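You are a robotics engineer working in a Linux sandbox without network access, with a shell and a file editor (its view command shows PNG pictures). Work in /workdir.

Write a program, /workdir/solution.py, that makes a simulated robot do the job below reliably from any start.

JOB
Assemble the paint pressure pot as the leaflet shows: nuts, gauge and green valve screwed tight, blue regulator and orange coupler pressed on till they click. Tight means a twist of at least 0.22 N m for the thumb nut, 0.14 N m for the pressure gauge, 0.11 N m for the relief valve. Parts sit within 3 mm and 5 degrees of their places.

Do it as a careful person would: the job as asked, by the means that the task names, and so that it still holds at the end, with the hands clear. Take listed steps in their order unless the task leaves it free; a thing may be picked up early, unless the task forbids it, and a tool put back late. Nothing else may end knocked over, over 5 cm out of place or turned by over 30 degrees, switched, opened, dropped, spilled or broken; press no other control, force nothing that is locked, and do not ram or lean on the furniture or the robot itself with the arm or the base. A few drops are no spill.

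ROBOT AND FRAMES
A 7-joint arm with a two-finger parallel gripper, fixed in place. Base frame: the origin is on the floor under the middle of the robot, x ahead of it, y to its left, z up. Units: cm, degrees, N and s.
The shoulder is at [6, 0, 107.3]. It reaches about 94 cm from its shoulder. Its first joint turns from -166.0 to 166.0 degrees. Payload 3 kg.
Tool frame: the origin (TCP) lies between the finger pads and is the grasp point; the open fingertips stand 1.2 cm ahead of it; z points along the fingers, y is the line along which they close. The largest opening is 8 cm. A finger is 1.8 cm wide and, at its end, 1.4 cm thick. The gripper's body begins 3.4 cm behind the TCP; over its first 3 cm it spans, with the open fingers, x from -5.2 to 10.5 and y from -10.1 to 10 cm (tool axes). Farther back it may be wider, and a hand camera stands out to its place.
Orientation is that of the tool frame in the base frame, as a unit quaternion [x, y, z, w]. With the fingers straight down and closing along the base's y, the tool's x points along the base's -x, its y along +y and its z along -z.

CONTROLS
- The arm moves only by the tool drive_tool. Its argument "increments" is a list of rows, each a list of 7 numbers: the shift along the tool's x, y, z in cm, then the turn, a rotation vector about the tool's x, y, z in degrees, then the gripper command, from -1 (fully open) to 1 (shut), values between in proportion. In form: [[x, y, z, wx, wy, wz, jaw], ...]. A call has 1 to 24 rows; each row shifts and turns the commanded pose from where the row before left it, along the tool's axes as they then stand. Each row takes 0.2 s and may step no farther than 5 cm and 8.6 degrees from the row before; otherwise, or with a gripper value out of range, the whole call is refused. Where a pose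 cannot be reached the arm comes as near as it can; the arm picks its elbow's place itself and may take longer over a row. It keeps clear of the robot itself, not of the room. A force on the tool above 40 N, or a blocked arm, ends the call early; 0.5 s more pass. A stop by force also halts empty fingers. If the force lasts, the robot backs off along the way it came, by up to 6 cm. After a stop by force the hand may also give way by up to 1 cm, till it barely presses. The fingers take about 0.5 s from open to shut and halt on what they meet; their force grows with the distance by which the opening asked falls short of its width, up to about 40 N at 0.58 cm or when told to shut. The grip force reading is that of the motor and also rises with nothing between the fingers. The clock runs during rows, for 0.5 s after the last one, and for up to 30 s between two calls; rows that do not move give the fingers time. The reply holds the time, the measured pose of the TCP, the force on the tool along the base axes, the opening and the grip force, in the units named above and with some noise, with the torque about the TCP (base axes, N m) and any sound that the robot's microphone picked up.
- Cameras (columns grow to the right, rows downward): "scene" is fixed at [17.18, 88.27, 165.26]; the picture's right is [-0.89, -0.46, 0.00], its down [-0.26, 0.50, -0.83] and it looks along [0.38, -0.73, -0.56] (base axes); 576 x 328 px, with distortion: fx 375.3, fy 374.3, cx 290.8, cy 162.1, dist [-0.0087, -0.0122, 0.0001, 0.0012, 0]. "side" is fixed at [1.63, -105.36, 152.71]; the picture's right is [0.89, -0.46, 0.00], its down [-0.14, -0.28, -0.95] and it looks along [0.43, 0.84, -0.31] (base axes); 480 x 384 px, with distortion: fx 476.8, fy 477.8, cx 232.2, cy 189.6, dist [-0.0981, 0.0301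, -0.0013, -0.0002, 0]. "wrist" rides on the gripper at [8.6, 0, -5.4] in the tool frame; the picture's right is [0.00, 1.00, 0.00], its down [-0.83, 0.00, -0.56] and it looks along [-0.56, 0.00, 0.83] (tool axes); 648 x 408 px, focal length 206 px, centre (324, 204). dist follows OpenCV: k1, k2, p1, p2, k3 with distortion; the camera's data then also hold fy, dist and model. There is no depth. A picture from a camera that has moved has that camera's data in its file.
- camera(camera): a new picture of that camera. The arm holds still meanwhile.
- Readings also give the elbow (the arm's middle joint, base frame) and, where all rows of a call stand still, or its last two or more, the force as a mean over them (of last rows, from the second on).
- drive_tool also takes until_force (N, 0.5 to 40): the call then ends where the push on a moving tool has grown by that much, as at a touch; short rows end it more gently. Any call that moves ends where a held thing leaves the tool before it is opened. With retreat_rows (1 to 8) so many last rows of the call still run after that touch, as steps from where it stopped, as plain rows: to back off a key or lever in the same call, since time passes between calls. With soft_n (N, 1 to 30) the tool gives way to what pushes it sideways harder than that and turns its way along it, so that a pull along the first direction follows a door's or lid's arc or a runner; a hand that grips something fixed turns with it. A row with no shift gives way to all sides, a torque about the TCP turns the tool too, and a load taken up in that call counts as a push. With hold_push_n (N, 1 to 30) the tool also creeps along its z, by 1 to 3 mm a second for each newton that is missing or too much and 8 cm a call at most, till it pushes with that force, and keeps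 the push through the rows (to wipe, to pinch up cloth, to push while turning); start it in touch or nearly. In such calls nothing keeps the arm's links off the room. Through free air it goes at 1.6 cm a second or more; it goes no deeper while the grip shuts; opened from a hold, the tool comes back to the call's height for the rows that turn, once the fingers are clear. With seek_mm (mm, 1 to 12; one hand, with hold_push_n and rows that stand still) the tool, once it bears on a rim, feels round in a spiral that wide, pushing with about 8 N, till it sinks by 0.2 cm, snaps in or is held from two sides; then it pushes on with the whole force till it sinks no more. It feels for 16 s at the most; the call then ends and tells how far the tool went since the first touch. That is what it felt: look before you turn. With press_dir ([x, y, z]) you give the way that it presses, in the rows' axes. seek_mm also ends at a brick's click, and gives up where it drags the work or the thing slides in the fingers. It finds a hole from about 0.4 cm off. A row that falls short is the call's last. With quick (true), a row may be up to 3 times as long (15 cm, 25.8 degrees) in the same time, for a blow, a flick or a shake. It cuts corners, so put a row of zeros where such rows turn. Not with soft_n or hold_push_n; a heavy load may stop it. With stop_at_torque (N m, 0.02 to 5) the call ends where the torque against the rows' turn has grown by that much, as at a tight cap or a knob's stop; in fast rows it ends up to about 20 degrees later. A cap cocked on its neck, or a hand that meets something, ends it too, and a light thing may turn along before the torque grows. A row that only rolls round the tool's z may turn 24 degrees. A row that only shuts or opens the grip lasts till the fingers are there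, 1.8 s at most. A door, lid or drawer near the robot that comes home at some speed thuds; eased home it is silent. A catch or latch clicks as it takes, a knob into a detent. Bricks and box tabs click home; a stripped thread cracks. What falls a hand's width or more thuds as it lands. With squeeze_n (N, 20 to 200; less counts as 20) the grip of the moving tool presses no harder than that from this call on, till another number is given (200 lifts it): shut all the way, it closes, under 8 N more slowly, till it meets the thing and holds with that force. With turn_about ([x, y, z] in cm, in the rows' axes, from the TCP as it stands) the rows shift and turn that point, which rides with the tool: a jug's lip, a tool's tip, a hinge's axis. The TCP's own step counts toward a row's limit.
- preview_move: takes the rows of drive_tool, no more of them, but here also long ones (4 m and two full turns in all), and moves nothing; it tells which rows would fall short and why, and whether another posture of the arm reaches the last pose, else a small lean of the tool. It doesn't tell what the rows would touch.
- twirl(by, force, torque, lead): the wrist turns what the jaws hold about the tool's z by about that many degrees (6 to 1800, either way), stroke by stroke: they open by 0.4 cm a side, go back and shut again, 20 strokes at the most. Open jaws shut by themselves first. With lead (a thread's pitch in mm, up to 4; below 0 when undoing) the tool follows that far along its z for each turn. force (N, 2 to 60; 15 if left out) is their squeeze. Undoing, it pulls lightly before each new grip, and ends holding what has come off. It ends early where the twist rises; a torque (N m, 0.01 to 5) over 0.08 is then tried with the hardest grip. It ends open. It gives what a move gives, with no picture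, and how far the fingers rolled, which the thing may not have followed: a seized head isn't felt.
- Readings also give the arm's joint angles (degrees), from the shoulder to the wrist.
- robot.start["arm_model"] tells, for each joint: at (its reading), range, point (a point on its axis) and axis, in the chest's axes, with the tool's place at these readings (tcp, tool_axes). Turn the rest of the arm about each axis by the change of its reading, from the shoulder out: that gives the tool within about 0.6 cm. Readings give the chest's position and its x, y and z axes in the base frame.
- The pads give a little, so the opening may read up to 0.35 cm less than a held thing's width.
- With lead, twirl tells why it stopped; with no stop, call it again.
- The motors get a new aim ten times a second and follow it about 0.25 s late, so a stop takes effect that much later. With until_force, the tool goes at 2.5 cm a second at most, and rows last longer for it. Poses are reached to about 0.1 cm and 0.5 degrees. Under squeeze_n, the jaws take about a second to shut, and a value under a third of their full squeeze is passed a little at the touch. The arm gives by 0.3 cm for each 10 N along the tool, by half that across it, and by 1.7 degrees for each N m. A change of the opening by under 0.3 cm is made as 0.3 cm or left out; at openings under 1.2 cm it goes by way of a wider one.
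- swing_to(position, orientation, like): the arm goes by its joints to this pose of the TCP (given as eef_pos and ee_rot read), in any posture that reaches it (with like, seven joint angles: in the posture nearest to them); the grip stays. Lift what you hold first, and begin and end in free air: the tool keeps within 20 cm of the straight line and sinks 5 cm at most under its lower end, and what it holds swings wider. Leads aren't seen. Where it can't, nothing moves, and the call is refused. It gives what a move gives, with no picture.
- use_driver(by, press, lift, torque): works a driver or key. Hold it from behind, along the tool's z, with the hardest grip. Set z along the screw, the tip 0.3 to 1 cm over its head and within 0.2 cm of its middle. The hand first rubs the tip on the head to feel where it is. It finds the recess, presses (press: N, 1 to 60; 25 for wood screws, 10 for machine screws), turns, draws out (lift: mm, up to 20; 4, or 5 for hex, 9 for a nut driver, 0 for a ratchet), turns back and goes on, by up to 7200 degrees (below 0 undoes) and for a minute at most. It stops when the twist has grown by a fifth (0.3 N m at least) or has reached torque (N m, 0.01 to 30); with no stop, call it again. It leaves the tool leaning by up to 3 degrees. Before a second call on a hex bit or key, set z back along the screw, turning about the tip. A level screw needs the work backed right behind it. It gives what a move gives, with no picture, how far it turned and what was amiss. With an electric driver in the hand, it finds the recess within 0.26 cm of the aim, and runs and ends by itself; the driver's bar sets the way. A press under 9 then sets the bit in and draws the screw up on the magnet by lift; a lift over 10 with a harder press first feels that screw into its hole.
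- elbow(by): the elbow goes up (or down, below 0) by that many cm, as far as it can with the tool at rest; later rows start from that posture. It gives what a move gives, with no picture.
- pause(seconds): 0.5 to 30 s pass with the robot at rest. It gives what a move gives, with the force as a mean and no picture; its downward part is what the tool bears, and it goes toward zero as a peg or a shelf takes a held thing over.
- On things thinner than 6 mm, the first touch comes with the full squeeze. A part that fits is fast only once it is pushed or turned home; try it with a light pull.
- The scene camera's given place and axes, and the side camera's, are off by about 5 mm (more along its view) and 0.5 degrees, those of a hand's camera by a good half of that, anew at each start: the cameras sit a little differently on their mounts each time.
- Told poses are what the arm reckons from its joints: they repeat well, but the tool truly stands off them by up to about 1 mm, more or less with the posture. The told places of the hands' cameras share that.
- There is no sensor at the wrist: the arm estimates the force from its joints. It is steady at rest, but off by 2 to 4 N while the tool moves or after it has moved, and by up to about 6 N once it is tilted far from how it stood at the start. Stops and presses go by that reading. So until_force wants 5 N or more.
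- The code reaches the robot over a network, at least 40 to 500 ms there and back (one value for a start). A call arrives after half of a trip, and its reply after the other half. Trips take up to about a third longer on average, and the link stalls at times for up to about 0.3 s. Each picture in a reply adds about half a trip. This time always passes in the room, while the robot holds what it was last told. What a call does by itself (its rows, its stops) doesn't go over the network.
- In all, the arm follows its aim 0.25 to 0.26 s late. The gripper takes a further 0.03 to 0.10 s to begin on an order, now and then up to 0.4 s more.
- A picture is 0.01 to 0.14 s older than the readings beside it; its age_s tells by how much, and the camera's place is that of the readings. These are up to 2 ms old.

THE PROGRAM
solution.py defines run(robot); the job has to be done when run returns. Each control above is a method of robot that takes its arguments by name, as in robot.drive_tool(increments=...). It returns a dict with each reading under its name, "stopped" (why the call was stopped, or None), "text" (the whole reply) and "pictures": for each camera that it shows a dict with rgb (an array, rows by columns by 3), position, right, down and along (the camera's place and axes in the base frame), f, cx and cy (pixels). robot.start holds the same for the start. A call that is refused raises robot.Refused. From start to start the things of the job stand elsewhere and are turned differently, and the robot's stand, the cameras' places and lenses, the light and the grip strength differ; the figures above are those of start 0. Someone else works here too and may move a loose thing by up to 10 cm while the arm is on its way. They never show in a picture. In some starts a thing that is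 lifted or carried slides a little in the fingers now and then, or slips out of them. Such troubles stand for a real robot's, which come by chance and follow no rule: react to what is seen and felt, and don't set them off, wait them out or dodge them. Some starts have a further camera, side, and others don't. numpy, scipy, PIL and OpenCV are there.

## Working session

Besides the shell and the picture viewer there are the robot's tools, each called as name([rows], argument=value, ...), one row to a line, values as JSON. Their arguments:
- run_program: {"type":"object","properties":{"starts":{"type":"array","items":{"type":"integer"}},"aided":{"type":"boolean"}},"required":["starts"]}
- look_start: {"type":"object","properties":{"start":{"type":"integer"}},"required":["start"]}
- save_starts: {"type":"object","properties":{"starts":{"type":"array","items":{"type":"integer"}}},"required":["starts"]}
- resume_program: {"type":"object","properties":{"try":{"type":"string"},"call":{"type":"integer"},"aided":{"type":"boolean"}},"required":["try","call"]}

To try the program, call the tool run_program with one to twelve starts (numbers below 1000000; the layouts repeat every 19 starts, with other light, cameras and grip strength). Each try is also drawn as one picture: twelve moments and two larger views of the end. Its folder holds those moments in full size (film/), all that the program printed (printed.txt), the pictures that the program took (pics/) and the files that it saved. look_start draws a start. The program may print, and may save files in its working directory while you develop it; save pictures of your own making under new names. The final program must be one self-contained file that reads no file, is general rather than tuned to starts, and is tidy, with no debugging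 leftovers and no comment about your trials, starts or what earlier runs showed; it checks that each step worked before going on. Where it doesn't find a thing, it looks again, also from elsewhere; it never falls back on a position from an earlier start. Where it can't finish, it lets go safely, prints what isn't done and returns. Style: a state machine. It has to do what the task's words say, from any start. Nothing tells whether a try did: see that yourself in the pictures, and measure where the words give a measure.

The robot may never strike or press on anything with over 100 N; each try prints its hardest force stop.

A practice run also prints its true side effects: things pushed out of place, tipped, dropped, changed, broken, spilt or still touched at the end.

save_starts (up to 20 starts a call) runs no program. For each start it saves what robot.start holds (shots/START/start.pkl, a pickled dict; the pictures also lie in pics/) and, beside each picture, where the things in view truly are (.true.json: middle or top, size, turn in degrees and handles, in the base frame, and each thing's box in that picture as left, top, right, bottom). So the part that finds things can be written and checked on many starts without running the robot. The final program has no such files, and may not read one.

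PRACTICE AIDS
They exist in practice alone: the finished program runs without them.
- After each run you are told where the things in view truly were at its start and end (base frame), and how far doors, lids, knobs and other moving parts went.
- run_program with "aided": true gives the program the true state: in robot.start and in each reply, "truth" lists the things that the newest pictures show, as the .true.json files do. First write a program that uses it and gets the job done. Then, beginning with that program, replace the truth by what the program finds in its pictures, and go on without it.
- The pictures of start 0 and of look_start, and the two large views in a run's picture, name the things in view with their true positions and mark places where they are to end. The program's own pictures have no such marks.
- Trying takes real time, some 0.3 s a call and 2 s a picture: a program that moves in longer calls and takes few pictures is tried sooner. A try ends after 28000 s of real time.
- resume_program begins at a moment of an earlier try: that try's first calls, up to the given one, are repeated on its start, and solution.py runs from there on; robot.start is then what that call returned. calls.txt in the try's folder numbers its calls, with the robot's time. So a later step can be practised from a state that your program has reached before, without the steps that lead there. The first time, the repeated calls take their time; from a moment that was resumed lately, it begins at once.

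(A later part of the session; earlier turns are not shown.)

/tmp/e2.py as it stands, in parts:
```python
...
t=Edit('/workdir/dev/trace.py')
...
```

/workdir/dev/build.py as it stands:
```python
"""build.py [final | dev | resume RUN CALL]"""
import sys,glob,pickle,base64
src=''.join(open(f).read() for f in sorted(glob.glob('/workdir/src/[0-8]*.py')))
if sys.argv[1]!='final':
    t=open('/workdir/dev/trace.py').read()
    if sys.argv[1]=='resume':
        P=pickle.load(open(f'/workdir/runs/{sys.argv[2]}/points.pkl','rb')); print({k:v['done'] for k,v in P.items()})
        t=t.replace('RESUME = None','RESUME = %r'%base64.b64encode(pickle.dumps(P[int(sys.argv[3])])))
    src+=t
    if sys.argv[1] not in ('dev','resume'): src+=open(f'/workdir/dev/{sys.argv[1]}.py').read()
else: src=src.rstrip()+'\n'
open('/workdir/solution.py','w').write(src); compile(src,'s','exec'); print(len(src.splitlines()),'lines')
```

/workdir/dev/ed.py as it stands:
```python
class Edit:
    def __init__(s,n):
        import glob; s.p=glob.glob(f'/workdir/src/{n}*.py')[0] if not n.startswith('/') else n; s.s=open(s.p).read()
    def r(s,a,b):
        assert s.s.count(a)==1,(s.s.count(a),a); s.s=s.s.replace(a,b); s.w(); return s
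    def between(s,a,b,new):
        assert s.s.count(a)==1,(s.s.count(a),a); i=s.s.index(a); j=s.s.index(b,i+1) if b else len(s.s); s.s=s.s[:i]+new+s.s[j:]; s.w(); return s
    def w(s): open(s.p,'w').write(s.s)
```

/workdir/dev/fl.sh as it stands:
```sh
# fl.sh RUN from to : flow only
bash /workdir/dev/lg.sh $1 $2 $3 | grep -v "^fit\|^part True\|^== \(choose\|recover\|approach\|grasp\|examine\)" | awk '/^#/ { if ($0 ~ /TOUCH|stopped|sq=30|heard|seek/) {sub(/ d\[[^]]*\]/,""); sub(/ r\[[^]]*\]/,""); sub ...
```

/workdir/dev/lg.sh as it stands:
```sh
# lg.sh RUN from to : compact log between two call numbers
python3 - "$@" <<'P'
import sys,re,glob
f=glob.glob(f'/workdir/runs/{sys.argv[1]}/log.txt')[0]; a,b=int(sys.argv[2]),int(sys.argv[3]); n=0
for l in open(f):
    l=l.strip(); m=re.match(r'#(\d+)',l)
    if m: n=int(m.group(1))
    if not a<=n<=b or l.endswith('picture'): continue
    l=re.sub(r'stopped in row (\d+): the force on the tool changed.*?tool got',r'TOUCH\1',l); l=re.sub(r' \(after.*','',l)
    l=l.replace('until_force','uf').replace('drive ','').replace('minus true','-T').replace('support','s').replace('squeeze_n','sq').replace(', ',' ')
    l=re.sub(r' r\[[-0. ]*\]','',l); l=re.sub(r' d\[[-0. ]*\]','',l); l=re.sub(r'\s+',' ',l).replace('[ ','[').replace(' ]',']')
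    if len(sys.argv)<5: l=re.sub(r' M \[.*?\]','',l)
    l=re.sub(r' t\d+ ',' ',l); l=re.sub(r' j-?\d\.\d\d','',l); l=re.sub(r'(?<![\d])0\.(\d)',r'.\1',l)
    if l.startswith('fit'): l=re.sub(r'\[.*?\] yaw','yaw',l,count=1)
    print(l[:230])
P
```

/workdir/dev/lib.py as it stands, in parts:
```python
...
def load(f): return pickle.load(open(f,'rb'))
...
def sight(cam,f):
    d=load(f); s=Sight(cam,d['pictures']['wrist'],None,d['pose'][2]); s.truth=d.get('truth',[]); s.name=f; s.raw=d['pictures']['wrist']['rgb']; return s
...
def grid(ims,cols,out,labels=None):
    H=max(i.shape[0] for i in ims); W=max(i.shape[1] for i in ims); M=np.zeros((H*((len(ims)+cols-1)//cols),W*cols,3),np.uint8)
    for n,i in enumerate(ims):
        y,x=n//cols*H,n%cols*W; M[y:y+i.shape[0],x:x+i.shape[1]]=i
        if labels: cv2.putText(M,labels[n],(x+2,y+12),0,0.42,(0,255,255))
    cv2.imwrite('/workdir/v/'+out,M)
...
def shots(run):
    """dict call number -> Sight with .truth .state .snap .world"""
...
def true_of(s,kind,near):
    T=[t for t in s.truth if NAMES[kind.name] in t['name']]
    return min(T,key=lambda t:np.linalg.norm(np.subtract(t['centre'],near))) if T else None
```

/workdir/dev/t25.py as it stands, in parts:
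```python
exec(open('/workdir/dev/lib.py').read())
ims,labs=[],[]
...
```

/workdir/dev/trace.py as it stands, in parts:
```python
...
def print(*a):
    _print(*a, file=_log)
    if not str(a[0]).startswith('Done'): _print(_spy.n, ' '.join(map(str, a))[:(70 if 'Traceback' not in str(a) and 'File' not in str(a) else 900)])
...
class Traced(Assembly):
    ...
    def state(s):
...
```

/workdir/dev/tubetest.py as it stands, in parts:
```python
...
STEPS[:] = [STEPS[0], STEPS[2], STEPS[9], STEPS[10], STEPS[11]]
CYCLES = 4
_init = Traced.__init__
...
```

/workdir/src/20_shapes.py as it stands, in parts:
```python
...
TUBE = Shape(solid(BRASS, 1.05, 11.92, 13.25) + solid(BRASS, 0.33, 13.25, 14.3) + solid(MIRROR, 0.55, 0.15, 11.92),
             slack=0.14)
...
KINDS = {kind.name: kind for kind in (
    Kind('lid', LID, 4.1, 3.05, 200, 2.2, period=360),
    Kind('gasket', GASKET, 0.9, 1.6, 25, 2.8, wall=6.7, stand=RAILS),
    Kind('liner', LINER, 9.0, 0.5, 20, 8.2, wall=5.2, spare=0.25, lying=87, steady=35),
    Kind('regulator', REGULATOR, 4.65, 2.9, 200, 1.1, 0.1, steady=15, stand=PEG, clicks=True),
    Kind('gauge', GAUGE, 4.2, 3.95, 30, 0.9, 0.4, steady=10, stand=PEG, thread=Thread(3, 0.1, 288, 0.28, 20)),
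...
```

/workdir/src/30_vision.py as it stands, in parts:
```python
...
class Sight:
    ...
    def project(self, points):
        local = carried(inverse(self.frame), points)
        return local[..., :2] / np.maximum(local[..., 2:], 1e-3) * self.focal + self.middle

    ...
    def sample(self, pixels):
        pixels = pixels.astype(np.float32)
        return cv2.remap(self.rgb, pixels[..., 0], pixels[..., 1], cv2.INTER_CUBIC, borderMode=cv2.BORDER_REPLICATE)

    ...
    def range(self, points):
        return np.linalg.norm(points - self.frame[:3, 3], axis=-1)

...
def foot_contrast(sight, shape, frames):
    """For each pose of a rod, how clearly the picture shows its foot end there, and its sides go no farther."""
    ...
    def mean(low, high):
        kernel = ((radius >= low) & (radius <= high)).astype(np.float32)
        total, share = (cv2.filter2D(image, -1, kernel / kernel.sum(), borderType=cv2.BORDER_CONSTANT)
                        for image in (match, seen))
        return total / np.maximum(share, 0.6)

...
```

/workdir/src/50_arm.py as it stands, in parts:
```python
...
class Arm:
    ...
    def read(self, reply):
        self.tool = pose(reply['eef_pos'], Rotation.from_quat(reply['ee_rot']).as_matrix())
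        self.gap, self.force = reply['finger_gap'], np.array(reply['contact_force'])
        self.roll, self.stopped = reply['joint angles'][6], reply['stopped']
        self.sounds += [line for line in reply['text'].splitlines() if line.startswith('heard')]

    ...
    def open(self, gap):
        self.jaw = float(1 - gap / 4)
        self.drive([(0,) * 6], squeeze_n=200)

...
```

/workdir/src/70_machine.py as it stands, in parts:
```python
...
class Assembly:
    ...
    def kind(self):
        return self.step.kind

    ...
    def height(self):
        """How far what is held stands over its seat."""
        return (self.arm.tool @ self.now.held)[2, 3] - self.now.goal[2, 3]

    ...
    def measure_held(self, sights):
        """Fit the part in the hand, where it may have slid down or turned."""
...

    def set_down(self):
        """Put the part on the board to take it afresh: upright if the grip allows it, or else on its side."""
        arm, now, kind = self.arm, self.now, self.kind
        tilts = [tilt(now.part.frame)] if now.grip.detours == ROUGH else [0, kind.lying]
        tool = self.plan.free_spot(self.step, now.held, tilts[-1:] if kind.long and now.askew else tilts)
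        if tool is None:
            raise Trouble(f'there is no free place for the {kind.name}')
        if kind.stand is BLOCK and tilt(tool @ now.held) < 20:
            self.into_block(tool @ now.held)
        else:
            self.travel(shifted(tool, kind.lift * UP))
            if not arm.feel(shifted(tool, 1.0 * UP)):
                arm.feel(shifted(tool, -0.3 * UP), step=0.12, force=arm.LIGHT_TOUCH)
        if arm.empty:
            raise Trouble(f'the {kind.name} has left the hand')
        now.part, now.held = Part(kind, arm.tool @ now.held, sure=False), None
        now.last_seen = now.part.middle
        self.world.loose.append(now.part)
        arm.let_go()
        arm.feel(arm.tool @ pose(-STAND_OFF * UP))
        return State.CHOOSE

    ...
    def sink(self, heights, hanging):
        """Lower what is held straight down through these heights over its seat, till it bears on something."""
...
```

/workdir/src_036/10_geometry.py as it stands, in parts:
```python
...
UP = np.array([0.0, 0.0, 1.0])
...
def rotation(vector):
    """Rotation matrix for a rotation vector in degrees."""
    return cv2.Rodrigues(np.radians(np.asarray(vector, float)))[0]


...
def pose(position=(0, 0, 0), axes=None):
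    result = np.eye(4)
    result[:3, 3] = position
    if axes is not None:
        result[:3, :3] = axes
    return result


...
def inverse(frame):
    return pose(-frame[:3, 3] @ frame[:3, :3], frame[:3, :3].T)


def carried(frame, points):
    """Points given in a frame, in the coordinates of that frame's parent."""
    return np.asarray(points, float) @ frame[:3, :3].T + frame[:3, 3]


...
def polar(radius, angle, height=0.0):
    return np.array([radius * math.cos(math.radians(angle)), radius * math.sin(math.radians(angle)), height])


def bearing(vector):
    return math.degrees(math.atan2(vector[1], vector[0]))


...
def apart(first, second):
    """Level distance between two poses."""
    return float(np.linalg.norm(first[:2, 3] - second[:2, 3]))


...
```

View /workdir/v/t25.png

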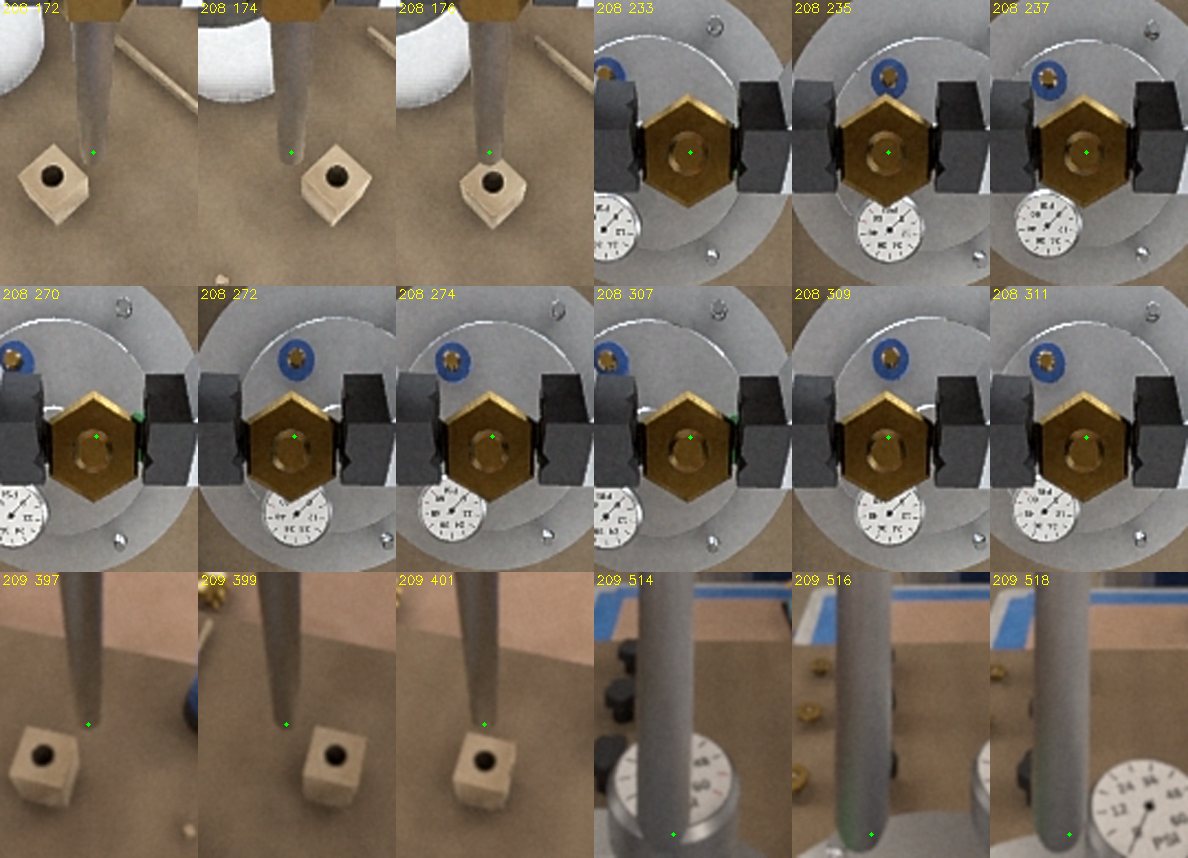

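```bash
cd /workdir; cat > dev/t26.py <<'E'
exec(open('/workdir/dev/lib.py').read())
def changes(sight, shape, frames):
    eye, outlines = sight.frame[:3, 3], []
    for frame in frames:
        facing = bearing(carried(inverse(frame), eye))
        outlines.append(carried(frame, [
            [polar(shape.radius[-1] + out, facing + angle, shape.low[-1] - 1.5 * out) for angle in range(-60, 61, 24)]
            + [polar(shape.radius[-1] + out, facing + side, height) for heights in ((0.5, 2), (-1.2, -2.7))
               for side in (-86, 86) for height in np.linspace(*heights, 6)] for out in (-0.13, 0.13)]))
    inside, outside = (sight.sample(sight.project(points)) for points in np.swapaxes(outlines, 0, 1))
    return (outside - inside).reshape(len(frames), 5, 6, 3)
A=np.arange(-20,20.1,0.25); D=[]
for r in sorted(glob.glob('/workdir/runs/03[89]_*')+glob.glob('/workdir/runs/04*')):
    r=os.path.basename(r); S=shots(r); N=sorted(S); G=[]
    if r[:3]<'040':
        for tag,g in itertools.groupby([s for s in S.values() if s.state.startswith('tube')],key=lambda s:s.state.split()[1]):
            g=list(g); g=g[:3] if r[:3]=='039' else g[1:]
            if len(g)==3: G.append((g,g[0].snap['held']))
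    else:
        T=[n for n in N if S[n].state in('carry','set_down') and S[n].snap['held'] is not None and S[n].snap['held'][2,3]**2+S[n].snap['held'][0,3]**2>140]
        for i in range(0,len(T)-2,3):
            g=[S[n] for n in T[i:i+3]]; s=g[-1]; t=true_of(s,KINDS['tube'],s.tool[:3,3]); held=s.snap['held']
            if t is None or t['tilt']>30: continue
            c=carried(inverse(s.tool),t['centre']); m=carried(held,TUBE.middle); h=carried(held,(0,0,12.6))
            a=math.degrees(math.atan2(*(c-h)[[0,2]])-math.atan2(*(m-h)[[0,2]]))
            held=pose(h)@pose(axes=rotation((0,a,0)))@pose(-h)@held
            if held[0,3]>-6: G.append((g,held))
    for g,held in G:
        head=pose(carried(held,(0,0,12.6))); H=head@[pose(axes=rotation((0,a,0))) for a in A]@inverse(head)@held
        D.append((r,g[0].n,np.array([changes(s,TUBE,s.tool@H) for s in g])))
pickle.dump(D,open('/tmp/D.pkl','wb')); print(len(D))
E
python3 dev/t26.py; cat > dev/t27.py <<'E'
import pickle,numpy as np,itertools
D=pickle.load(open('/tmp/D.pkl','rb')); A=np.arange(-20,20.1,0.25); near=np.abs(A)<=2.5; far=np.abs(A)>3.5
def show(name,f):
    M=[];P=[];Q=[]
    for r,n,C in D:
        s=f(C); M.append(s[near].max()-s[far].max()); P.append(s[near].max()); Q.append(s[far].max())
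    M=np.array(M); print(f'{name:28} margins', np.sort(M)[:5].round(2), f'med {np.median(M):.2f} true min {np.min(P):.2f} med {np.median(P):.2f} false max {np.max(Q):.2f}', D[M.argmin()][:2])
for pw,k,w,comb in itertools.product((1,2),(5,12),(0.25,0.5),('mean','min')):
    def f(C):
        c=np.linalg.norm(C.mean(3),axis=-1)**pw; s=c/(c+k**pw)@(1,w,w,-w,-w)
        return s.mean(0) if comb=='mean' else s.min(0)
    show(f'pw{pw} k{k} w{w} {comb}',f)
for k,w,g in itertools.product((4,6,9),(0.25,0.5),(0.25,0.5)):
    def f(C):
        c=np.linalg.norm(C.mean(3),axis=-1)**2; s=c/(c+k**2); s=s.min(0)
        return s@(1,w,w,-g,-g)
    show(f'partmin k{k} w{w} g{g}',f)
E
python3 dev/t27.py
```

```text
90
pw1 k5 w0.25 mean            margins [-0.03 -0.01  0.01  0.02  0.03] med 0.31 true min 0.83 med 1.18 false max 1.14 ('040_start208', 172)
pw1 k5 w0.25 min             margins [-0.09  0.02  0.05  0.08  0.09] med 0.34 true min 0.79 med 1.13 false max 1.10 ('040_start209', 514)
pw1 k5 w0.5 mean             margins [-0.15 -0.11 -0.08 -0.05  0.  ] med 0.43 true min 0.86 med 1.45 false max 1.41 ('040_start208', 172)
pw1 k5 w0.5 min              margins [-0.11 -0.11 -0.07 -0.04 -0.03] med 0.48 true min 0.76 med 1.35 false max 1.32 ('040_start209', 514)
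pw1 k12 w0.25 mean           margins [-0.04  0.03  0.03  0.04  0.04] med 0.40 true min 0.67 med 1.12 false max 1.01 ('040_start208', 172)
pw1 k12 w0.25 min            margins [-0.12  0.02  0.09  0.11  0.13] med 0.44 true min 0.58 med 1.03 false max 0.98 ('040_start209', 514)
pw1 k12 w0.5 mean            margins [-0.11 -0.05 -0.    0.    0.01] med 0.57 true min 0.68 med 1.42 false max 1.28 ('040_start208', 172)
pw1 k12 w0.5 min             margins [-0.17 -0.06  0.02  0.07  0.08] med 0.61 true min 0.53 med 1.29 false max 1.25 ('040_start209', 514)
pw2 k5 w0.25 mean            margins [-0.06 -0.05 -0.03 -0.02  0.02] med 0.32 true min 0.96 med 1.33 false max 1.36 ('040_start209', 514)
pw2 k5 w0.25 min             margins [-0.1  -0.09  0.02  0.03  0.05] med 0.34 true min 0.90 med 1.28 false max 1.27 ('040_start208', 172)
pw2 k5 w0.5 mean             margins [-0.27 -0.2  -0.18 -0.1  -0.04] med 0.45 true min 1.00 med 1.68 false max 1.74 ('040_start208', 172)
pw2 k5 w0.5 min              margins [-0.26 -0.21 -0.2  -0.14 -0.08] med 0.58 true min 0.86 med 1.58 false max 1.57 ('040_start203', 177)
pw2 k12 w0.25 mean           margins [-0.05 -0.03  0.09  0.1   0.1 ] med 0.55 true min 0.77 med 1.35 false max 1.28 ('040_start208', 172)
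pw2 k12 w0.25 min            margins [-0.19  0.    0.1   0.14  0.17] med 0.66 true min 0.64 med 1.28 false max 1.25 ('040_start209', 514)
pw2 k12 w0.5 mean            margins [-0.16 -0.13  0.07  0.07  0.1 ] med 0.80 true min 0.77 med 1.77 false max 1.68 ('040_start209', 514)
pw2 k12 w0.5 min             margins [-0.27 -0.16  0.1   0.11  0.14] med 0.92 true min 0.51 med 1.65 false max 1.64 ('040_start209', 514)
partmin k4 w0.25 g0.25       margins [-0.19  0.01  0.04  0.05  0.05] med 0.38 true min 0.98 med 1.43 false max 1.43 ('040_start209', 514)
partmin k4 w0.25 g0.5        margins [-0.39 -0.2  -0.01 -0.01  0.04] med 0.54 true min 0.64 med 1.40 false max 1.41 ('040_start209', 514)
partmin k4 w0.5 g0.25        margins [-0.22  0.    0.04  0.05  0.05] med 0.44 true min 1.33 med 1.92 false max 1.91 ('040_start209', 514)
partmin k4 w0.5 g0.5         margins [-0.41 -0.11  0.01  0.05  0.05] med 0.62 true min 1.07 med 1.87 false max 1.89 ('040_start209', 514)
partmin k6 w0.25 g0.25       margins [-0.21 -0.05  0.06  0.08  0.11] med 0.47 true min 0.83 med 1.42 false max 1.39 ('040_start209', 514)
partmin k6 w0.25 g0.5        margins [-0.34 -0.07  0.03  0.07  0.11] med 0.59 true min 0.63 med 1.40 false max 1.37 ('040_start209', 514)
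partmin k6 w0.5 g0.25        margins [-0.27 -0.09 -0.02  0.06  0.06] med 0.56 true min 1.09 med 1.90 false max 1.86 ('040_start209', 514)
partmin k6 w0.5 g0.5         margins [-0.39 -0.03  0.08  0.1   0.11] med 0.73 true min 0.89 med 1.88 false max 1.84 ('040_start209', 514)
partmin k9 w0.25 g0.25       margins [-0.24 -0.13  0.07  0.15  0.2 ] med 0.59 true min 0.63 med 1.39 false max 1.33 ('040_start209', 514)
partmin k9 w0.25 g0.5        margins [-0.34 -0.15  0.08  0.15  0.21] med 0.71 true min 0.48 med 1.38 false max 1.31 ('040_start209', 514)
partmin k9 w0.5 g0.25        margins [-0.34 -0.11  0.04  0.05  0.08] med 0.66 true min 0.79 med 1.86 false max 1.76 ('040_start209', 514)
partmin k9 w0.5 g0.5         margins [-0.44 -0.14  0.08  0.09  0.21] med 0.89 true min 0.65 med 1.84 false max 1.74 ('040_start209', 514)
```

```bash
cd /workdir; cat > /tmp/e4.py <<'E'
exec(open('/workdir/dev/ed.py').read())
Edit('30').r('''    change = np.linalg.norm((outside - inside).reshape(len(frames), 5, 6, 3).mean(2), axis=2)
    return change / (change + 12) @ (1, 0.25, 0.25, -0.25, -0.25)
''','''    change = ((outside - inside).reshape(len(frames), 5, 6, 3).mean(2) ** 2).sum(2)
    return change / (change + 12 ** 2) @ (1, 0.25, 0.25, -0.25, -0.25)
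''')
m=Edit('70')
m.r("((-2.5, 3), (2.5, 3), (0, 4))","((0, 9), (-3.5, 6.5), (3.5, 4))")
m.between('''        shape, held, angles = self.kind.shape''','''    def measure_held(''','''        shape, held, angles = self.kind.shape, self.now.held, np.arange(-80, 81) / 4
        head, sight = pose(carried(held, (shape.low[0] + shape.high[0]) / 2 * UP)), sights[0]
        swung = head @ [pose(axes=rotation((0, angle, 0))) for angle in angles] @ inverse(head) @ held
        feet, top = (sight.project((sight.tool @ frames)[..., :3, 3]) for frames in (swung, head))
        clear = np.linalg.norm(feet - top, axis=1) > 45     # the head does not hide the foot
        if clear[len(angles) // 2]:
            contrast = np.mean([foot_contrast(sight, shape, sight.tool @ swung) for sight in sights], 0)
            self.now.held = swung[(clear * contrast - 0.06 * np.sqrt(np.abs(angles))).argmax()]

''')
m.r('''            if apart(arm.tool, tool) < 0.7:
                self.sink((end + 0.6, end), hanging)
''','''            for _ in range(3 if kind.long else 1):
                if apart(arm.tool, tool) < 0.7 and self.height() > lowest:
                    self.sink((end + 0.6, end), hanging)
''')
E
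python3 /tmp/e4.py; bash dev/fl.sh 040_start205 335 455 | grep -v "TOUCH" | cut -c1-150; python3 - <<'E'
exec(open('/workdir/dev/lib.py').read())
S=shots('040_start205'); N=[n for n in S if 440<n<456][:4]
grid([np.ascontiguousarray(S[n].raw[::-1,::-1,::-1]) for n in N],2,'a.png',[str(n) for n in N])
E
```

```text
KNOWN 1 [-0. -32.6 7.2] tilt 0 | -T [-.01 -.04 -.02] tt 0;
GRIP detours 0 opening 3.5 slant 0 way [0. 0. 1.]
#344 n1 sq=30 -> [68.27 24.41 110.88] F [-3.3 -1.4 -1.3] gap 2.21
#346 n12 uf=13 -> [68.24 24.41 114.64] F [-.7 -.5 -1.2] gap .0 stopped in row 8: the held thing left the tool; the comma
GRASP: the tube did not come up with the hand
KNOWN 1 [-0. -32.6 7.2] tilt 0 | -T [-.01 -.04 -.01] tt 0;
GRIP detours 0 opening 3.5 slant 0 way [0. 0. 1.]
#362 n1 sq=30 -> [68.21 24.45 110.84] F [-2.2 .1 -1.3] gap 1.95
== carry
#365 n12 -> [58.74 32.97 129.71] F [-1.3 1.1 -1.2] gap 4.53 heard: thud
#366 n1 sq=200 -> [58.75 32.95 129.72] F [-1.3 1.1 -1.2] gap .0 heard: thud
CARRY: practice drop of the tube
== search
KNOWN 0 [-2.3 -31.6 .9] tilt 88 | -T [.09 .02 .09] tt 88;
KNOWN 1 [-2.4 -31.6 .9] tilt 88 | -T [.02 .01 .11] tt 88;
part False [61.61 29.05 98.26] yaw -53.2 tilt 88.0 | -T [.04 -.13 .11] tt 88
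GRIP detours 3 opening 3.5 slant 12 way [0. 0. 1.]
GRIP detours 3 opening 4.5 slant 12 way [0. 0. 1.]
#392 n1 sq=30 -> [67.71 20.35 99.08] F [-12.0 -4.1 1.4] gap 1.92
== set_down
#394 n24 -> [67.93 20.39 116.02] F [.3 -2.2 -.3] gap .0 stopped in row 4: the held thing left the tool; the commanded po
SET_DOWN: stopped in row 4: the held thing left the tool; the commanded pose is now the measured one
== search
KNOWN 0 [12.6 -50. .1] tilt 86 | -T [16.07 11.35 4.87] tt 88; 0 [16.4 -49.1 .9] tilt 88 | -T [18.09 14.77 5.68] tt 88;
KNOWN 0 [16.4 -49.1 .9] tilt 88 | -T [18.09 14.77 5.68] tt 88;
KNOWN
== search
KNOWN 0 [14.8 -45. 0.] tilt 87 | -T [14.06 16.45 4.8] tt 88; 0 [23.9 -47.3 .9] tilt 88 | -T [22.19 21.3 5.68] tt 88;
KNOWN 0 [23.9 -47.3 .9] tilt 88 | -T [22.19 21.3 5.68] tt 88;
KNOWN
== search
KNOWN 0 [-4.5 2.6 13.7] tilt 88 | -T [-33.31 36.42 18.52] tt 88;
KNOWN
== search
KNOWN 0 [-6.8 -46.5 -4.5] tilt 82 | -T [-.13 .11 .28] tt 88;
KNOWN 1 [-6.9 -46.7 -5.] tilt 82 | -T [-.01 -.06 -.16] tt 88;
== make_room
MAKE_ROOM: there is no room to grip the tube
```

View /workdir/v/a.png

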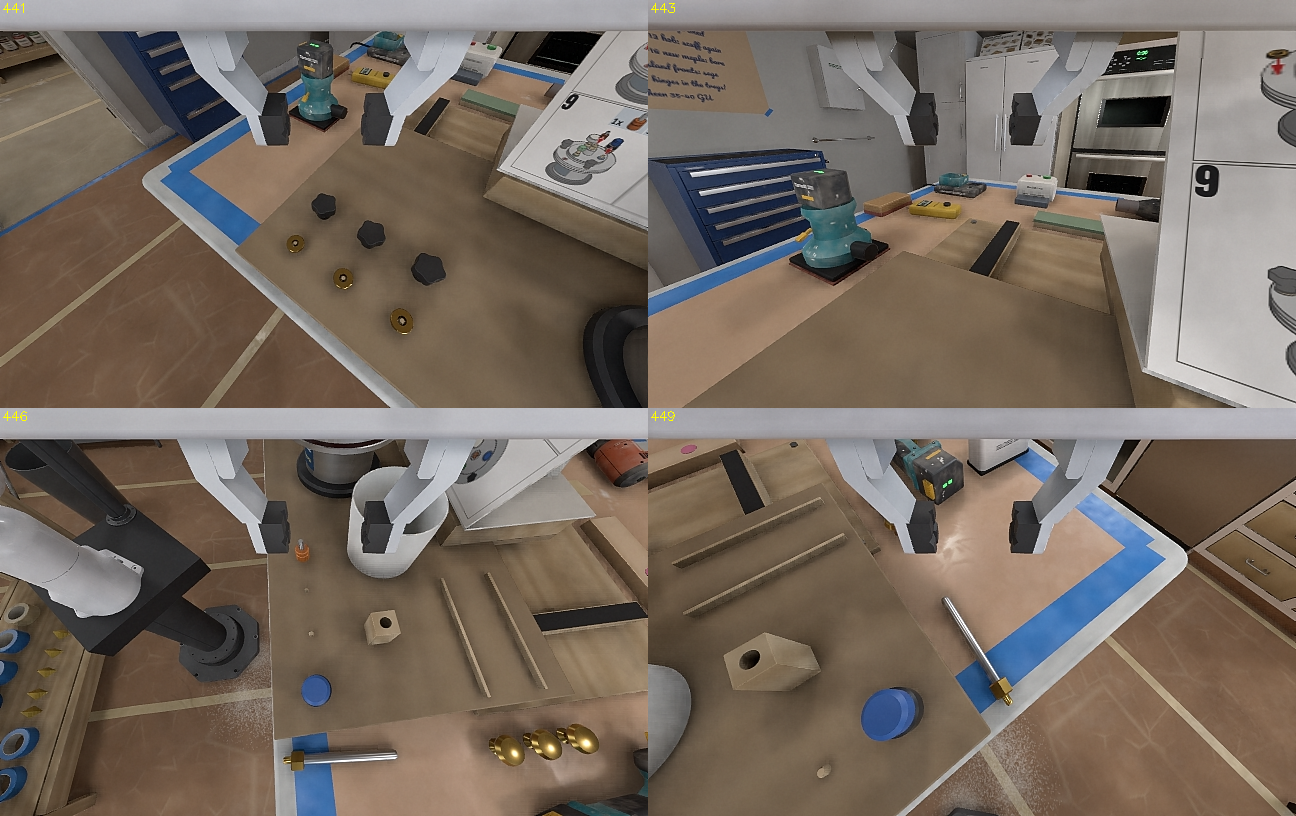

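```bash
cd /workdir; sed -i 's/^STEPS\[:\] = .*/STEPS[:] = [STEPS[0], STEPS[1], STEPS[2], STEPS[11]]/; s/^CYCLES = 4/CYCLES = 3/' dev/tubetest.py; python3 dev/build.py tubetest
```

```text
2179 lines
```

run_program(starts=[208,209,201,202,204,207,210], aided=true)

```text
start 208: the program ran to its end; ended at 626 s after 364 calls; force stops 0; side effects: none; picture: runs/041_start208/film.png
truly, at the start (base frame, cm): lid gasket middle [72.3, 19.6, 98.7], turned -45.0 degrees; pot liner middle [54.4, 21.9, 102.3], turned -45.0 degrees; pot lid middle [24.4, 64.0, 99.9], turned -45.0 degrees; brass washer middle [5.7, 53.0, 98.5], turned -45.0 degrees; brass washer middle [10.6, 48.1, 98.5], turned -45.0 degrees; brass washer middle [15.6, 43.1, 98.5], turned -45.0 degrees; pickup tube middle [61.2, 10.3, 104.8], turned -45.0 degrees; thumb nut middle [10.0, 57.2, 98.9], turned -45.0 degrees; thumb nut middle [15.0, 52.2, 98.9], turned -45.0 degrees; thumb nut middle [19.9, 47.3, 98.9], turned -45.0 degrees; pressure gauge middle [54.4, 4.9, 99.8], turned -45.0 degrees; relief valve middle [49.9, 9.5, 99.6], turned -45.0 degrees; air regulator middle [59.4, 0.0, 100.2], turned -45.0 degrees; hose coupler middle [45.6, 13.8, 99.4], turned -45.0 degrees; pressure pot body middle [38.2, 33.2, 103.6], turned -45.0 degrees; leaflet middle [54.6, 49.6, 115.4], turned -45.0 degrees
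truly, at the end (base frame, cm): lid gasket middle [38.3, 33.2, 107.1], turned -30.0 degrees; pot liner middle [38.1, 33.2, 103.9], turned -45.0 degrees; pot lid middle [38.3, 33.3, 109.7], turned -45.0 degrees; brass washer middle [5.7, 53.0, 98.5], turned -45.0 degrees; brass washer middle [10.6, 48.1, 98.5], turned -45.0 degrees; brass washer middle [15.6, 43.1, 98.5], turned -45.0 degrees; pickup tube middle [38.3, 33.4, 107.4], turned 75.0 degrees; thumb nut middle [10.0, 57.2, 98.9], turned -45.0 degrees; thumb nut middle [15.0, 52.2, 98.9], turned -45.0 degrees; thumb nut middle [19.9, 47.3, 98.9], turned -45.0 degrees; pressure gauge middle [52.1, 5.3, 99.2], turned -87.0 degrees; relief valve middle [49.8, 9.5, 99.6], turned -47.0 degrees; air regulator middle [59.4, 0.0, 100.2], turned -45.0 degrees; hose coupler middle [45.6, 13.8, 99.4], turned -45.0 degrees; pressure pot body middle [38.2, 33.2, 103.6], turned -45.0 degrees; leaflet middle [54.6, 49.6, 115.4], turned -45.0 degrees
truly, parts that move: palm sander switch turns from 0 (shut) to 50 (open) degrees: -0 at the start, -0 to -0 on the way, -0 at the end
85 FALSE LEAN 3.0
99 IN after calls 8
127 FALSE LEAN 6.0
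133 FALSE AIM [ 0.14 -0.26  0.  ]
161 IN after calls 28
193 FALSE LEAN -6.0
205 IN after calls 6
236 CARRY: practice drop of the tube
287 FALSE AIM [-0.05 -0.3   0.  ]
310 INSERT: the tube does not go in
345 FALSE AIM [-0.27  0.12  0.  ]
359 IN after calls 14
364 The pot is assembled.
calls 364 t 626 cpu 26

start 209: the program ran to its end; ended at 549 s after 326 calls; force stops 0; side effects: none; picture: runs/041_start209/film.png
truly, at the start (base frame, cm): lid gasket middle [75.0, -22.3, 98.7], turned -90.0 degrees; pot liner middle [64.0, -8.0, 102.3], turned -90.0 degrees; pot lid middle [72.5, 43.0, 99.9], turned -90.0 degrees; brass washer middle [51.5, 48.5, 98.5], turned -90.0 degrees; brass washer middle [51.5, 41.5, 98.5], turned -90.0 degrees; brass washer middle [51.5, 34.5, 98.5], turned -90.0 degrees; pickup tube middle [60.5, -21.0, 104.8], turned -90.0 degrees; thumb nut middle [57.5, 48.3, 98.9], turned -90.0 degrees; thumb nut middle [57.5, 41.3, 98.9], turned -90.0 degrees; thumb nut middle [57.5, 34.3, 98.9], turned -90.0 degrees; pressure gauge middle [52.0, -20.0, 99.8], turned -90.0 degrees; relief valve middle [52.0, -13.5, 99.6], turned -90.0 degrees; air regulator middle [52.0, -27.0, 100.2], turned -90.0 degrees; hose coupler middle [52.0, -7.5, 99.4], turned -90.0 degrees; pressure pot body middle [60.5, 11.5, 103.6], turned -90.0 degrees; pressure pot work board middle [70.0, 11.5, 97.0], turned -90.0 degrees
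truly, at the end (base frame, cm): lid gasket middle [60.5, 11.4, 107.1], turned -78.0 degrees; pot liner middle [60.5, 11.4, 103.9], turned -91.0 degrees; pot lid middle [60.5, 11.6, 109.7], turned -90.0 degrees; brass washer middle [51.5, 48.5, 98.5], turned -90.0 degrees; brass washer middle [51.5, 41.5, 98.5], turned -90.0 degrees; brass washer middle [51.5, 34.5, 98.5], turned -90.0 degrees; pickup tube middle [60.5, 11.6, 107.4], turned -53.0 degrees; thumb nut middle [57.5, 48.3, 98.9], turned -90.0 degrees; thumb nut middle [57.5, 41.3, 98.9], turned -90.0 degrees; thumb nut middle [57.5, 34.3, 98.9], turned -90.0 degrees; pressure gauge middle [52.0, -20.0, 99.8], turned -90.0 degrees; relief valve middle [52.0, -13.5, 99.6], turned -90.0 degrees; air regulator middle [52.0, -27.0, 100.2], turned -90.0 degrees; hose coupler middle [52.0, -7.5, 99.4], turned -90.0 degrees; pressure pot body middle [60.5, 11.5, 103.6], turned -90.0 degrees; pressure pot work board middle [70.0, 11.5, 97.0], turned -90.0 degrees
truly, parts that move: palm sander switch turns from 0 (shut) to 50 (open) degrees: -0 at the start, -0 to -0 on the way, -0 at the end
118 FALSE LEAN -3.0
132 IN after calls 8
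162 FALSE LEAN -6.0
168 FALSE AIM [ 0.26 -0.14  0.  ]
183 IN after calls 15
218 FALSE LEAN -6.0
232 IN after calls 8
262 CARRY: practice drop of the tube
288 FALSE AIM [-0.06 -0.29  0.  ]
321 IN after calls 33
326 The pot is assembled.
calls 326 t 549 cpu 21

start 201: the program ran to its end; ended at 812 s after 403 calls; force stops 0; side effects: none; picture: runs/041_start201/film.png
truly, at the start (base frame, cm): lid gasket middle [72.3, 19.6, 98.7], turned -45.0 degrees; pot liner middle [54.4, 21.9, 102.3], turned -45.0 degrees; pot lid middle [24.4, 64.0, 99.9], turned -45.0 degrees; brass washer middle [5.7, 53.0, 98.5], turned -45.0 degrees; brass washer middle [10.6, 48.1, 98.5], turned -45.0 degrees; brass washer middle [15.6, 43.1, 98.5], turned -45.0 degrees; pickup tube middle [61.2, 10.3, 104.8], turned -45.0 degrees; thumb nut middle [10.0, 57.2, 98.9], turned -45.0 degrees; thumb nut middle [15.0, 52.2, 98.9], turned -45.0 degrees; thumb nut middle [19.9, 47.3, 98.9], turned -45.0 degrees; pressure gauge middle [54.4, 4.9, 99.8], turned -45.0 degrees; relief valve middle [49.9, 9.5, 99.6], turned -45.0 degrees; air regulator middle [59.4, 0.0, 100.2], turned -45.0 degrees; hose coupler middle [45.6, 13.8, 99.4], turned -45.0 degrees; pressure pot body middle [38.2, 33.2, 103.6], turned -45.0 degrees
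truly, at the end (base frame, cm): lid gasket middle [38.3, 33.2, 107.1], turned -30.0 degrees; pot liner middle [38.2, 33.3, 103.9], turned -46.0 degrees; pot lid middle [38.1, 33.1, 109.7], turned -45.0 degrees; brass washer middle [5.7, 53.0, 98.5], turned -45.0 degrees; brass washer middle [10.6, 48.1, 98.5], turned -45.0 degrees; brass washer middle [15.6, 43.1, 98.5], turned -45.0 degrees; pickup tube middle [38.1, 33.1, 107.4], turned 134.0 degrees; thumb nut middle [10.0, 57.2, 98.9], turned -45.0 degrees; thumb nut middle [15.0, 52.2, 98.9], turned -45.0 degrees; thumb nut middle [19.9, 47.3, 98.9], turned -45.0 degrees; pressure gauge middle [54.4, 4.9, 99.8], turned -45.0 degrees; relief valve middle [49.9, 9.5, 99.6], turned -45.0 degrees; air regulator middle [59.4, 0.0, 100.2], turned -45.0 degrees; hose coupler middle [45.6, 13.8, 99.4], turned -45.0 degrees; pressure pot body middle [38.2, 33.2, 103.6], turned -45.0 degrees
truly, parts that move: palm sander switch turns from 0 (shut) to 50 (open) degrees: -0 at the start, -0 to -0 on the way, -0 at the end
104 FALSE LEAN -3.0
116 IN after calls 6
144 FALSE LEAN 6.0
145 CARRY: stopped in row 13: the held thing left the tool; the commanded 
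195 FALSE AIM [-0.24  0.18  0.  ]
230 IN after calls 35
258 FALSE LEAN 11.0
271 IN after calls 7
301 CARRY: practice drop of the tube
376 FALSE AIM [ 0.19 -0.23  0.  ]
397 IN after calls 21
403 The pot is assembled.
calls 403 t 812 cpu 59

start 202: the program ran to its end; ended at 716 s after 348 calls; force stops 0; side effects: none; picture: runs/041_start202/film.png
truly, at the start (base frame, cm): lid gasket middle [75.9, 30.2, 98.7], turned -45.0 degrees; pot liner middle [58.0, 32.5, 102.3], turned -45.0 degrees; pot lid middle [27.9, 74.6, 99.9], turned -45.0 degrees; brass washer middle [9.2, 63.6, 98.5], turned -45.0 degrees; brass washer middle [14.1, 58.7, 98.5], turned -45.0 degrees; brass washer middle [19.1, 53.7, 98.5], turned -45.0 degrees; pickup tube middle [64.7, 20.9, 104.8], turned -45.0 degrees; thumb nut middle [13.5, 67.8, 98.9], turned -45.0 degrees; thumb nut middle [18.5, 62.8, 98.9], turned -45.0 degrees; thumb nut middle [23.4, 57.9, 98.9], turned -45.0 degrees; pressure gauge middle [58.0, 15.6, 99.8], turned -45.0 degrees; relief valve middle [53.4, 20.2, 99.6], turned -45.0 degrees; air regulator middle [62.9, 10.6, 100.2], turned -45.0 degrees; hose coupler middle [49.1, 24.4, 99.4], turned -45.0 degrees
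truly, at the end (base frame, cm): pot liner middle [41.7, 43.7, 103.9], turned -45.0 degrees; pot lid middle [41.7, 43.7, 109.7], turned -45.0 degrees; brass washer middle [9.2, 63.6, 98.5], turned -45.0 degrees; brass washer middle [14.1, 58.7, 98.5], turned -45.0 degrees; brass washer middle [19.1, 53.7, 98.5], turned -45.0 degrees; pickup tube middle [41.8, 43.7, 107.4], turned -135.0 degrees; thumb nut middle [13.5, 67.8, 98.9], turned -45.0 degrees; thumb nut middle [18.5, 62.8, 98.9], turned -45.0 degrees; thumb nut middle [23.4, 57.9, 98.9], turned -45.0 degrees; pressure gauge middle [58.0, 15.6, 99.8], turned -45.0 degrees; relief valve middle [53.4, 20.2, 99.6], turned -45.0 degrees; air regulator middle [62.9, 10.6, 100.2], turned -45.0 degrees; hose coupler middle [49.1, 24.4, 99.4], turned -45.0 degrees
truly, parts that move: palm sander switch turns from 0 (shut) to 50 (open) degrees: -0 at the start, -0 to -0 on the way, -0 at the end
92 FALSE LEAN 11.0
118 IN after calls 20
147 FALSE LEAN -3.0
153 FALSE AIM [-0.3  -0.04  0.  ]
168 IN after calls 15
196 FALSE LEAN 6.0
210 IN after calls 8
242 CARRY: practice drop of the tube
314 FALSE AIM [ 0.23 -0.19  0.  ]
323 INSERT: the tube does not go in
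342 IN after calls 11
348 The pot is assembled.
calls 348 t 716 cpu 32

start 204: the program ran to its end; ended at 671 s after 374 calls; force stops 0; side effects: none; picture: runs/041_start204/film.png
truly, at the start (base frame, cm): lid gasket middle [75.9, 23.2, 98.7], turned -45.0 degrees; pot liner middle [58.0, 25.5, 102.3], turned -45.0 degrees; pot lid middle [27.9, 67.5, 99.9], turned -45.0 degrees; brass washer middle [9.2, 56.6, 98.5], turned -45.0 degrees; brass washer middle [14.1, 51.6, 98.5], turned -45.0 degrees; brass washer middle [19.1, 46.7, 98.5], turned -45.0 degrees; pickup tube middle [64.7, 13.8, 104.8], turned -45.0 degrees; thumb nut middle [13.5, 60.7, 98.9], turned -45.0 degrees; thumb nut middle [18.5, 55.8, 98.9], turned -45.0 degrees; thumb nut middle [23.4, 50.8, 98.9], turned -45.0 degrees; pressure gauge middle [58.0, 8.5, 99.8], turned -45.0 degrees; relief valve middle [53.4, 13.1, 99.6], turned -45.0 degrees; air regulator middle [62.9, 3.6, 100.2], turned -45.0 degrees; hose coupler middle [49.1, 17.3, 99.4], turned -45.0 degrees; pressure pot body middle [41.7, 36.8, 103.6], turned -45.0 degrees
truly, at the end (base frame, cm): lid gasket middle [41.8, 36.8, 107.1], turned -30.0 degrees; pot liner middle [41.7, 36.7, 103.9], turned -45.0 degrees; pot lid middle [41.7, 36.8, 109.7], turned -44.0 degrees; brass washer middle [9.2, 56.6, 98.5], turned -45.0 degrees; brass washer middle [14.1, 51.6, 98.5], turned -45.0 degrees; brass washer middle [19.1, 46.7, 98.5], turned -45.0 degrees; pickup tube middle [41.8, 36.7, 107.4], turned -8.0 degrees; thumb nut middle [13.5, 60.7, 98.9], turned -45.0 degrees; thumb nut middle [18.5, 55.8, 98.9], turned -45.0 degrees; thumb nut middle [23.4, 50.8, 98.9], turned -45.0 degrees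; pressure gauge middle [58.0, 8.5, 99.8], turned -45.0 degrees; relief valve middle [53.4, 13.1, 99.6], turned -45.0 degrees; air regulator middle [62.9, 3.6, 100.2], turned -45.0 degrees; hose coupler middle [49.1, 17.3, 99.4], turned -45.0 degrees; pressure pot body middle [41.7, 36.8, 103.6], turned -45.0 degrees
truly, parts that move: palm sander switch turns from 0 (shut) to 50 (open) degrees: -0 at the start, -0 to -0 on the way, -0 at the end
101 FALSE LEAN -3.0
113 IN after calls 6
142 FALSE LEAN 6.0
148 FALSE AIM [0.29 0.09 0.  ]
167 IN after calls 19
195 FALSE LEAN -3.0
207 IN after calls 6
238 CARRY: practice drop of the tube
348 FALSE AIM [ 0.27 -0.13  0.  ]
369 IN after calls 21
374 The pot is assembled.
calls 374 t 671 cpu 35

start 207: the program ran to its end; ended at 525 s after 310 calls; force stops 0; side effects: none; picture: runs/041_start207/film.png
truly, at the start (base frame, cm): lid gasket middle [70.0, -17.3, 98.7], turned -90.0 degrees; pot liner middle [59.0, -3.0, 102.3], turned -90.0 degrees; pot lid middle [67.5, 48.0, 99.9], turned -90.0 degrees; brass washer middle [46.5, 53.5, 98.5], turned -90.0 degrees; brass washer middle [46.5, 46.5, 98.5], turned -90.0 degrees; brass washer middle [46.5, 39.5, 98.5], turned -90.0 degrees; pickup tube middle [55.5, -16.0, 104.8], turned -90.0 degrees; thumb nut middle [52.5, 53.3, 98.9], turned -90.0 degrees; thumb nut middle [52.5, 46.3, 98.9], turned -90.0 degrees; thumb nut middle [52.5, 39.3, 98.9], turned -90.0 degrees; pressure gauge middle [47.0, -15.0, 99.8], turned -90.0 degrees; relief valve middle [47.0, -8.5, 99.6], turned -90.0 degrees; air regulator middle [47.0, -22.0, 100.2], turned -90.0 degrees; hose coupler middle [47.0, -2.5, 99.4], turned -90.0 degrees
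truly, at the end (base frame, cm): lid gasket middle [55.5, 16.4, 107.1], turned -79.0 degrees; pot liner middle [55.5, 16.4, 103.9], turned -91.0 degrees; pot lid middle [55.5, 16.4, 109.7], turned -90.0 degrees; brass washer middle [46.5, 53.5, 98.5], turned -90.0 degrees; brass washer middle [46.5, 46.5, 98.5], turned -90.0 degrees; brass washer middle [46.5, 39.5, 98.5], turned -90.0 degrees; pickup tube middle [55.4, 16.4, 107.4], turned -120.0 degrees; thumb nut middle [52.5, 53.3, 98.9], turned -90.0 degrees; thumb nut middle [52.5, 46.3, 98.9], turned -90.0 degrees; thumb nut middle [52.5, 39.3, 98.9], turned -90.0 degrees; pressure gauge middle [47.0, -15.0, 99.8], turned -90.0 degrees; relief valve middle [47.0, -8.5, 99.6], turned -90.0 degrees; air regulator middle [47.0, -22.0, 100.2], turned -90.0 degrees; hose coupler middle [47.0, -2.5, 99.4], turned -90.0 degrees
truly, parts that move: palm sander switch turns from 0 (shut) to 50 (open) degrees: -0 at the start, -0 to -0 on the way, -0 at the end
100 FALSE LEAN -11.0
112 IN after calls 6
140 FALSE LEAN -3.0
146 FALSE AIM [-0.06  0.29  0.  ]
185 IN after calls 39
213 FALSE LEAN 11.0
227 IN after calls 8
257 CARRY: practice drop of the tube
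291 FALSE AIM [-0.29 -0.07  0.  ]
305 IN after calls 14
310 The pot is assembled.
calls 310 t 525 cpu 22

start 210: the program ran to its end; ended at 342 s after 182 calls; force stops 0; side effects: pp tube on the floor; picture: runs/041_start210/film.png
truly, at the start (base frame, cm): lid gasket middle [75.0, -22.3, 98.7], turned -90.0 degrees; pot liner middle [64.0, -8.0, 102.3], turned -90.0 degrees; pot lid middle [72.5, 43.0, 99.9], turned -90.0 degrees; brass washer middle [51.5, 48.5, 98.5], turned -90.0 degrees; brass washer middle [51.5, 41.5, 98.5], turned -90.0 degrees; brass washer middle [51.5, 34.5, 98.5], turned -90.0 degrees; pickup tube middle [60.5, -21.0, 104.8], turned -90.0 degrees; thumb nut middle [57.5, 48.3, 98.9], turned -90.0 degrees; thumb nut middle [57.5, 41.3, 98.9], turned -90.0 degrees; thumb nut middle [57.5, 34.3, 98.9], turned -90.0 degrees; pressure gauge middle [52.0, -20.0, 99.8], turned -90.0 degrees; relief valve middle [52.0, -13.5, 99.6], turned -90.0 degrees; air regulator middle [52.0, -27.0, 100.2], turned -90.0 degrees; hose coupler middle [52.0, -7.5, 99.4], turned -90.0 degrees
truly, at the end (base frame, cm): lid gasket middle [60.5, 11.5, 107.1], turned -74.0 degrees; pot liner middle [60.4, 11.5, 103.9], turned -90.0 degrees; pot lid middle [60.6, 11.5, 109.7], turned -90.0 degrees; brass washer middle [51.5, 48.5, 98.5], turned -90.0 degrees; brass washer middle [51.5, 41.5, 98.5], turned -90.0 degrees; brass washer middle [51.5, 34.5, 98.5], turned -90.0 degrees; pickup tube middle [16.5, -29.1, 0.8], turned -86.0 degrees; thumb nut middle [57.5, 48.3, 98.9], turned -90.0 degrees; thumb nut middle [57.5, 41.3, 98.9], turned -90.0 degrees; thumb nut middle [57.5, 34.3, 98.9], turned -90.0 degrees; pressure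 gauge middle [52.0, -20.0, 99.8], turned -90.0 degrees; relief valve middle [52.0, -13.5, 99.6], turned -90.0 degrees; air regulator middle [52.0, -27.0, 100.2], turned -90.0 degrees; hose coupler middle [52.0, -7.5, 99.4], turned -90.0 degrees
truly, parts that move: palm sander switch turns from 0 (shut) to 50 (open) degrees: -0 at the start, -0 to -0 on the way, -0 at the end
85 FALSE LEAN -1.5
97 IN after calls 6
125 FALSE LEAN -3.0
128 CARRY: stopped in row 3: the held thing left the tool; the commanded p
137 VERIFY: the tube is not on its seat
178 A tube is nowhere to be seen.
182 Not done: pickup tube through the lid
calls 182 t 342 cpu 26
```

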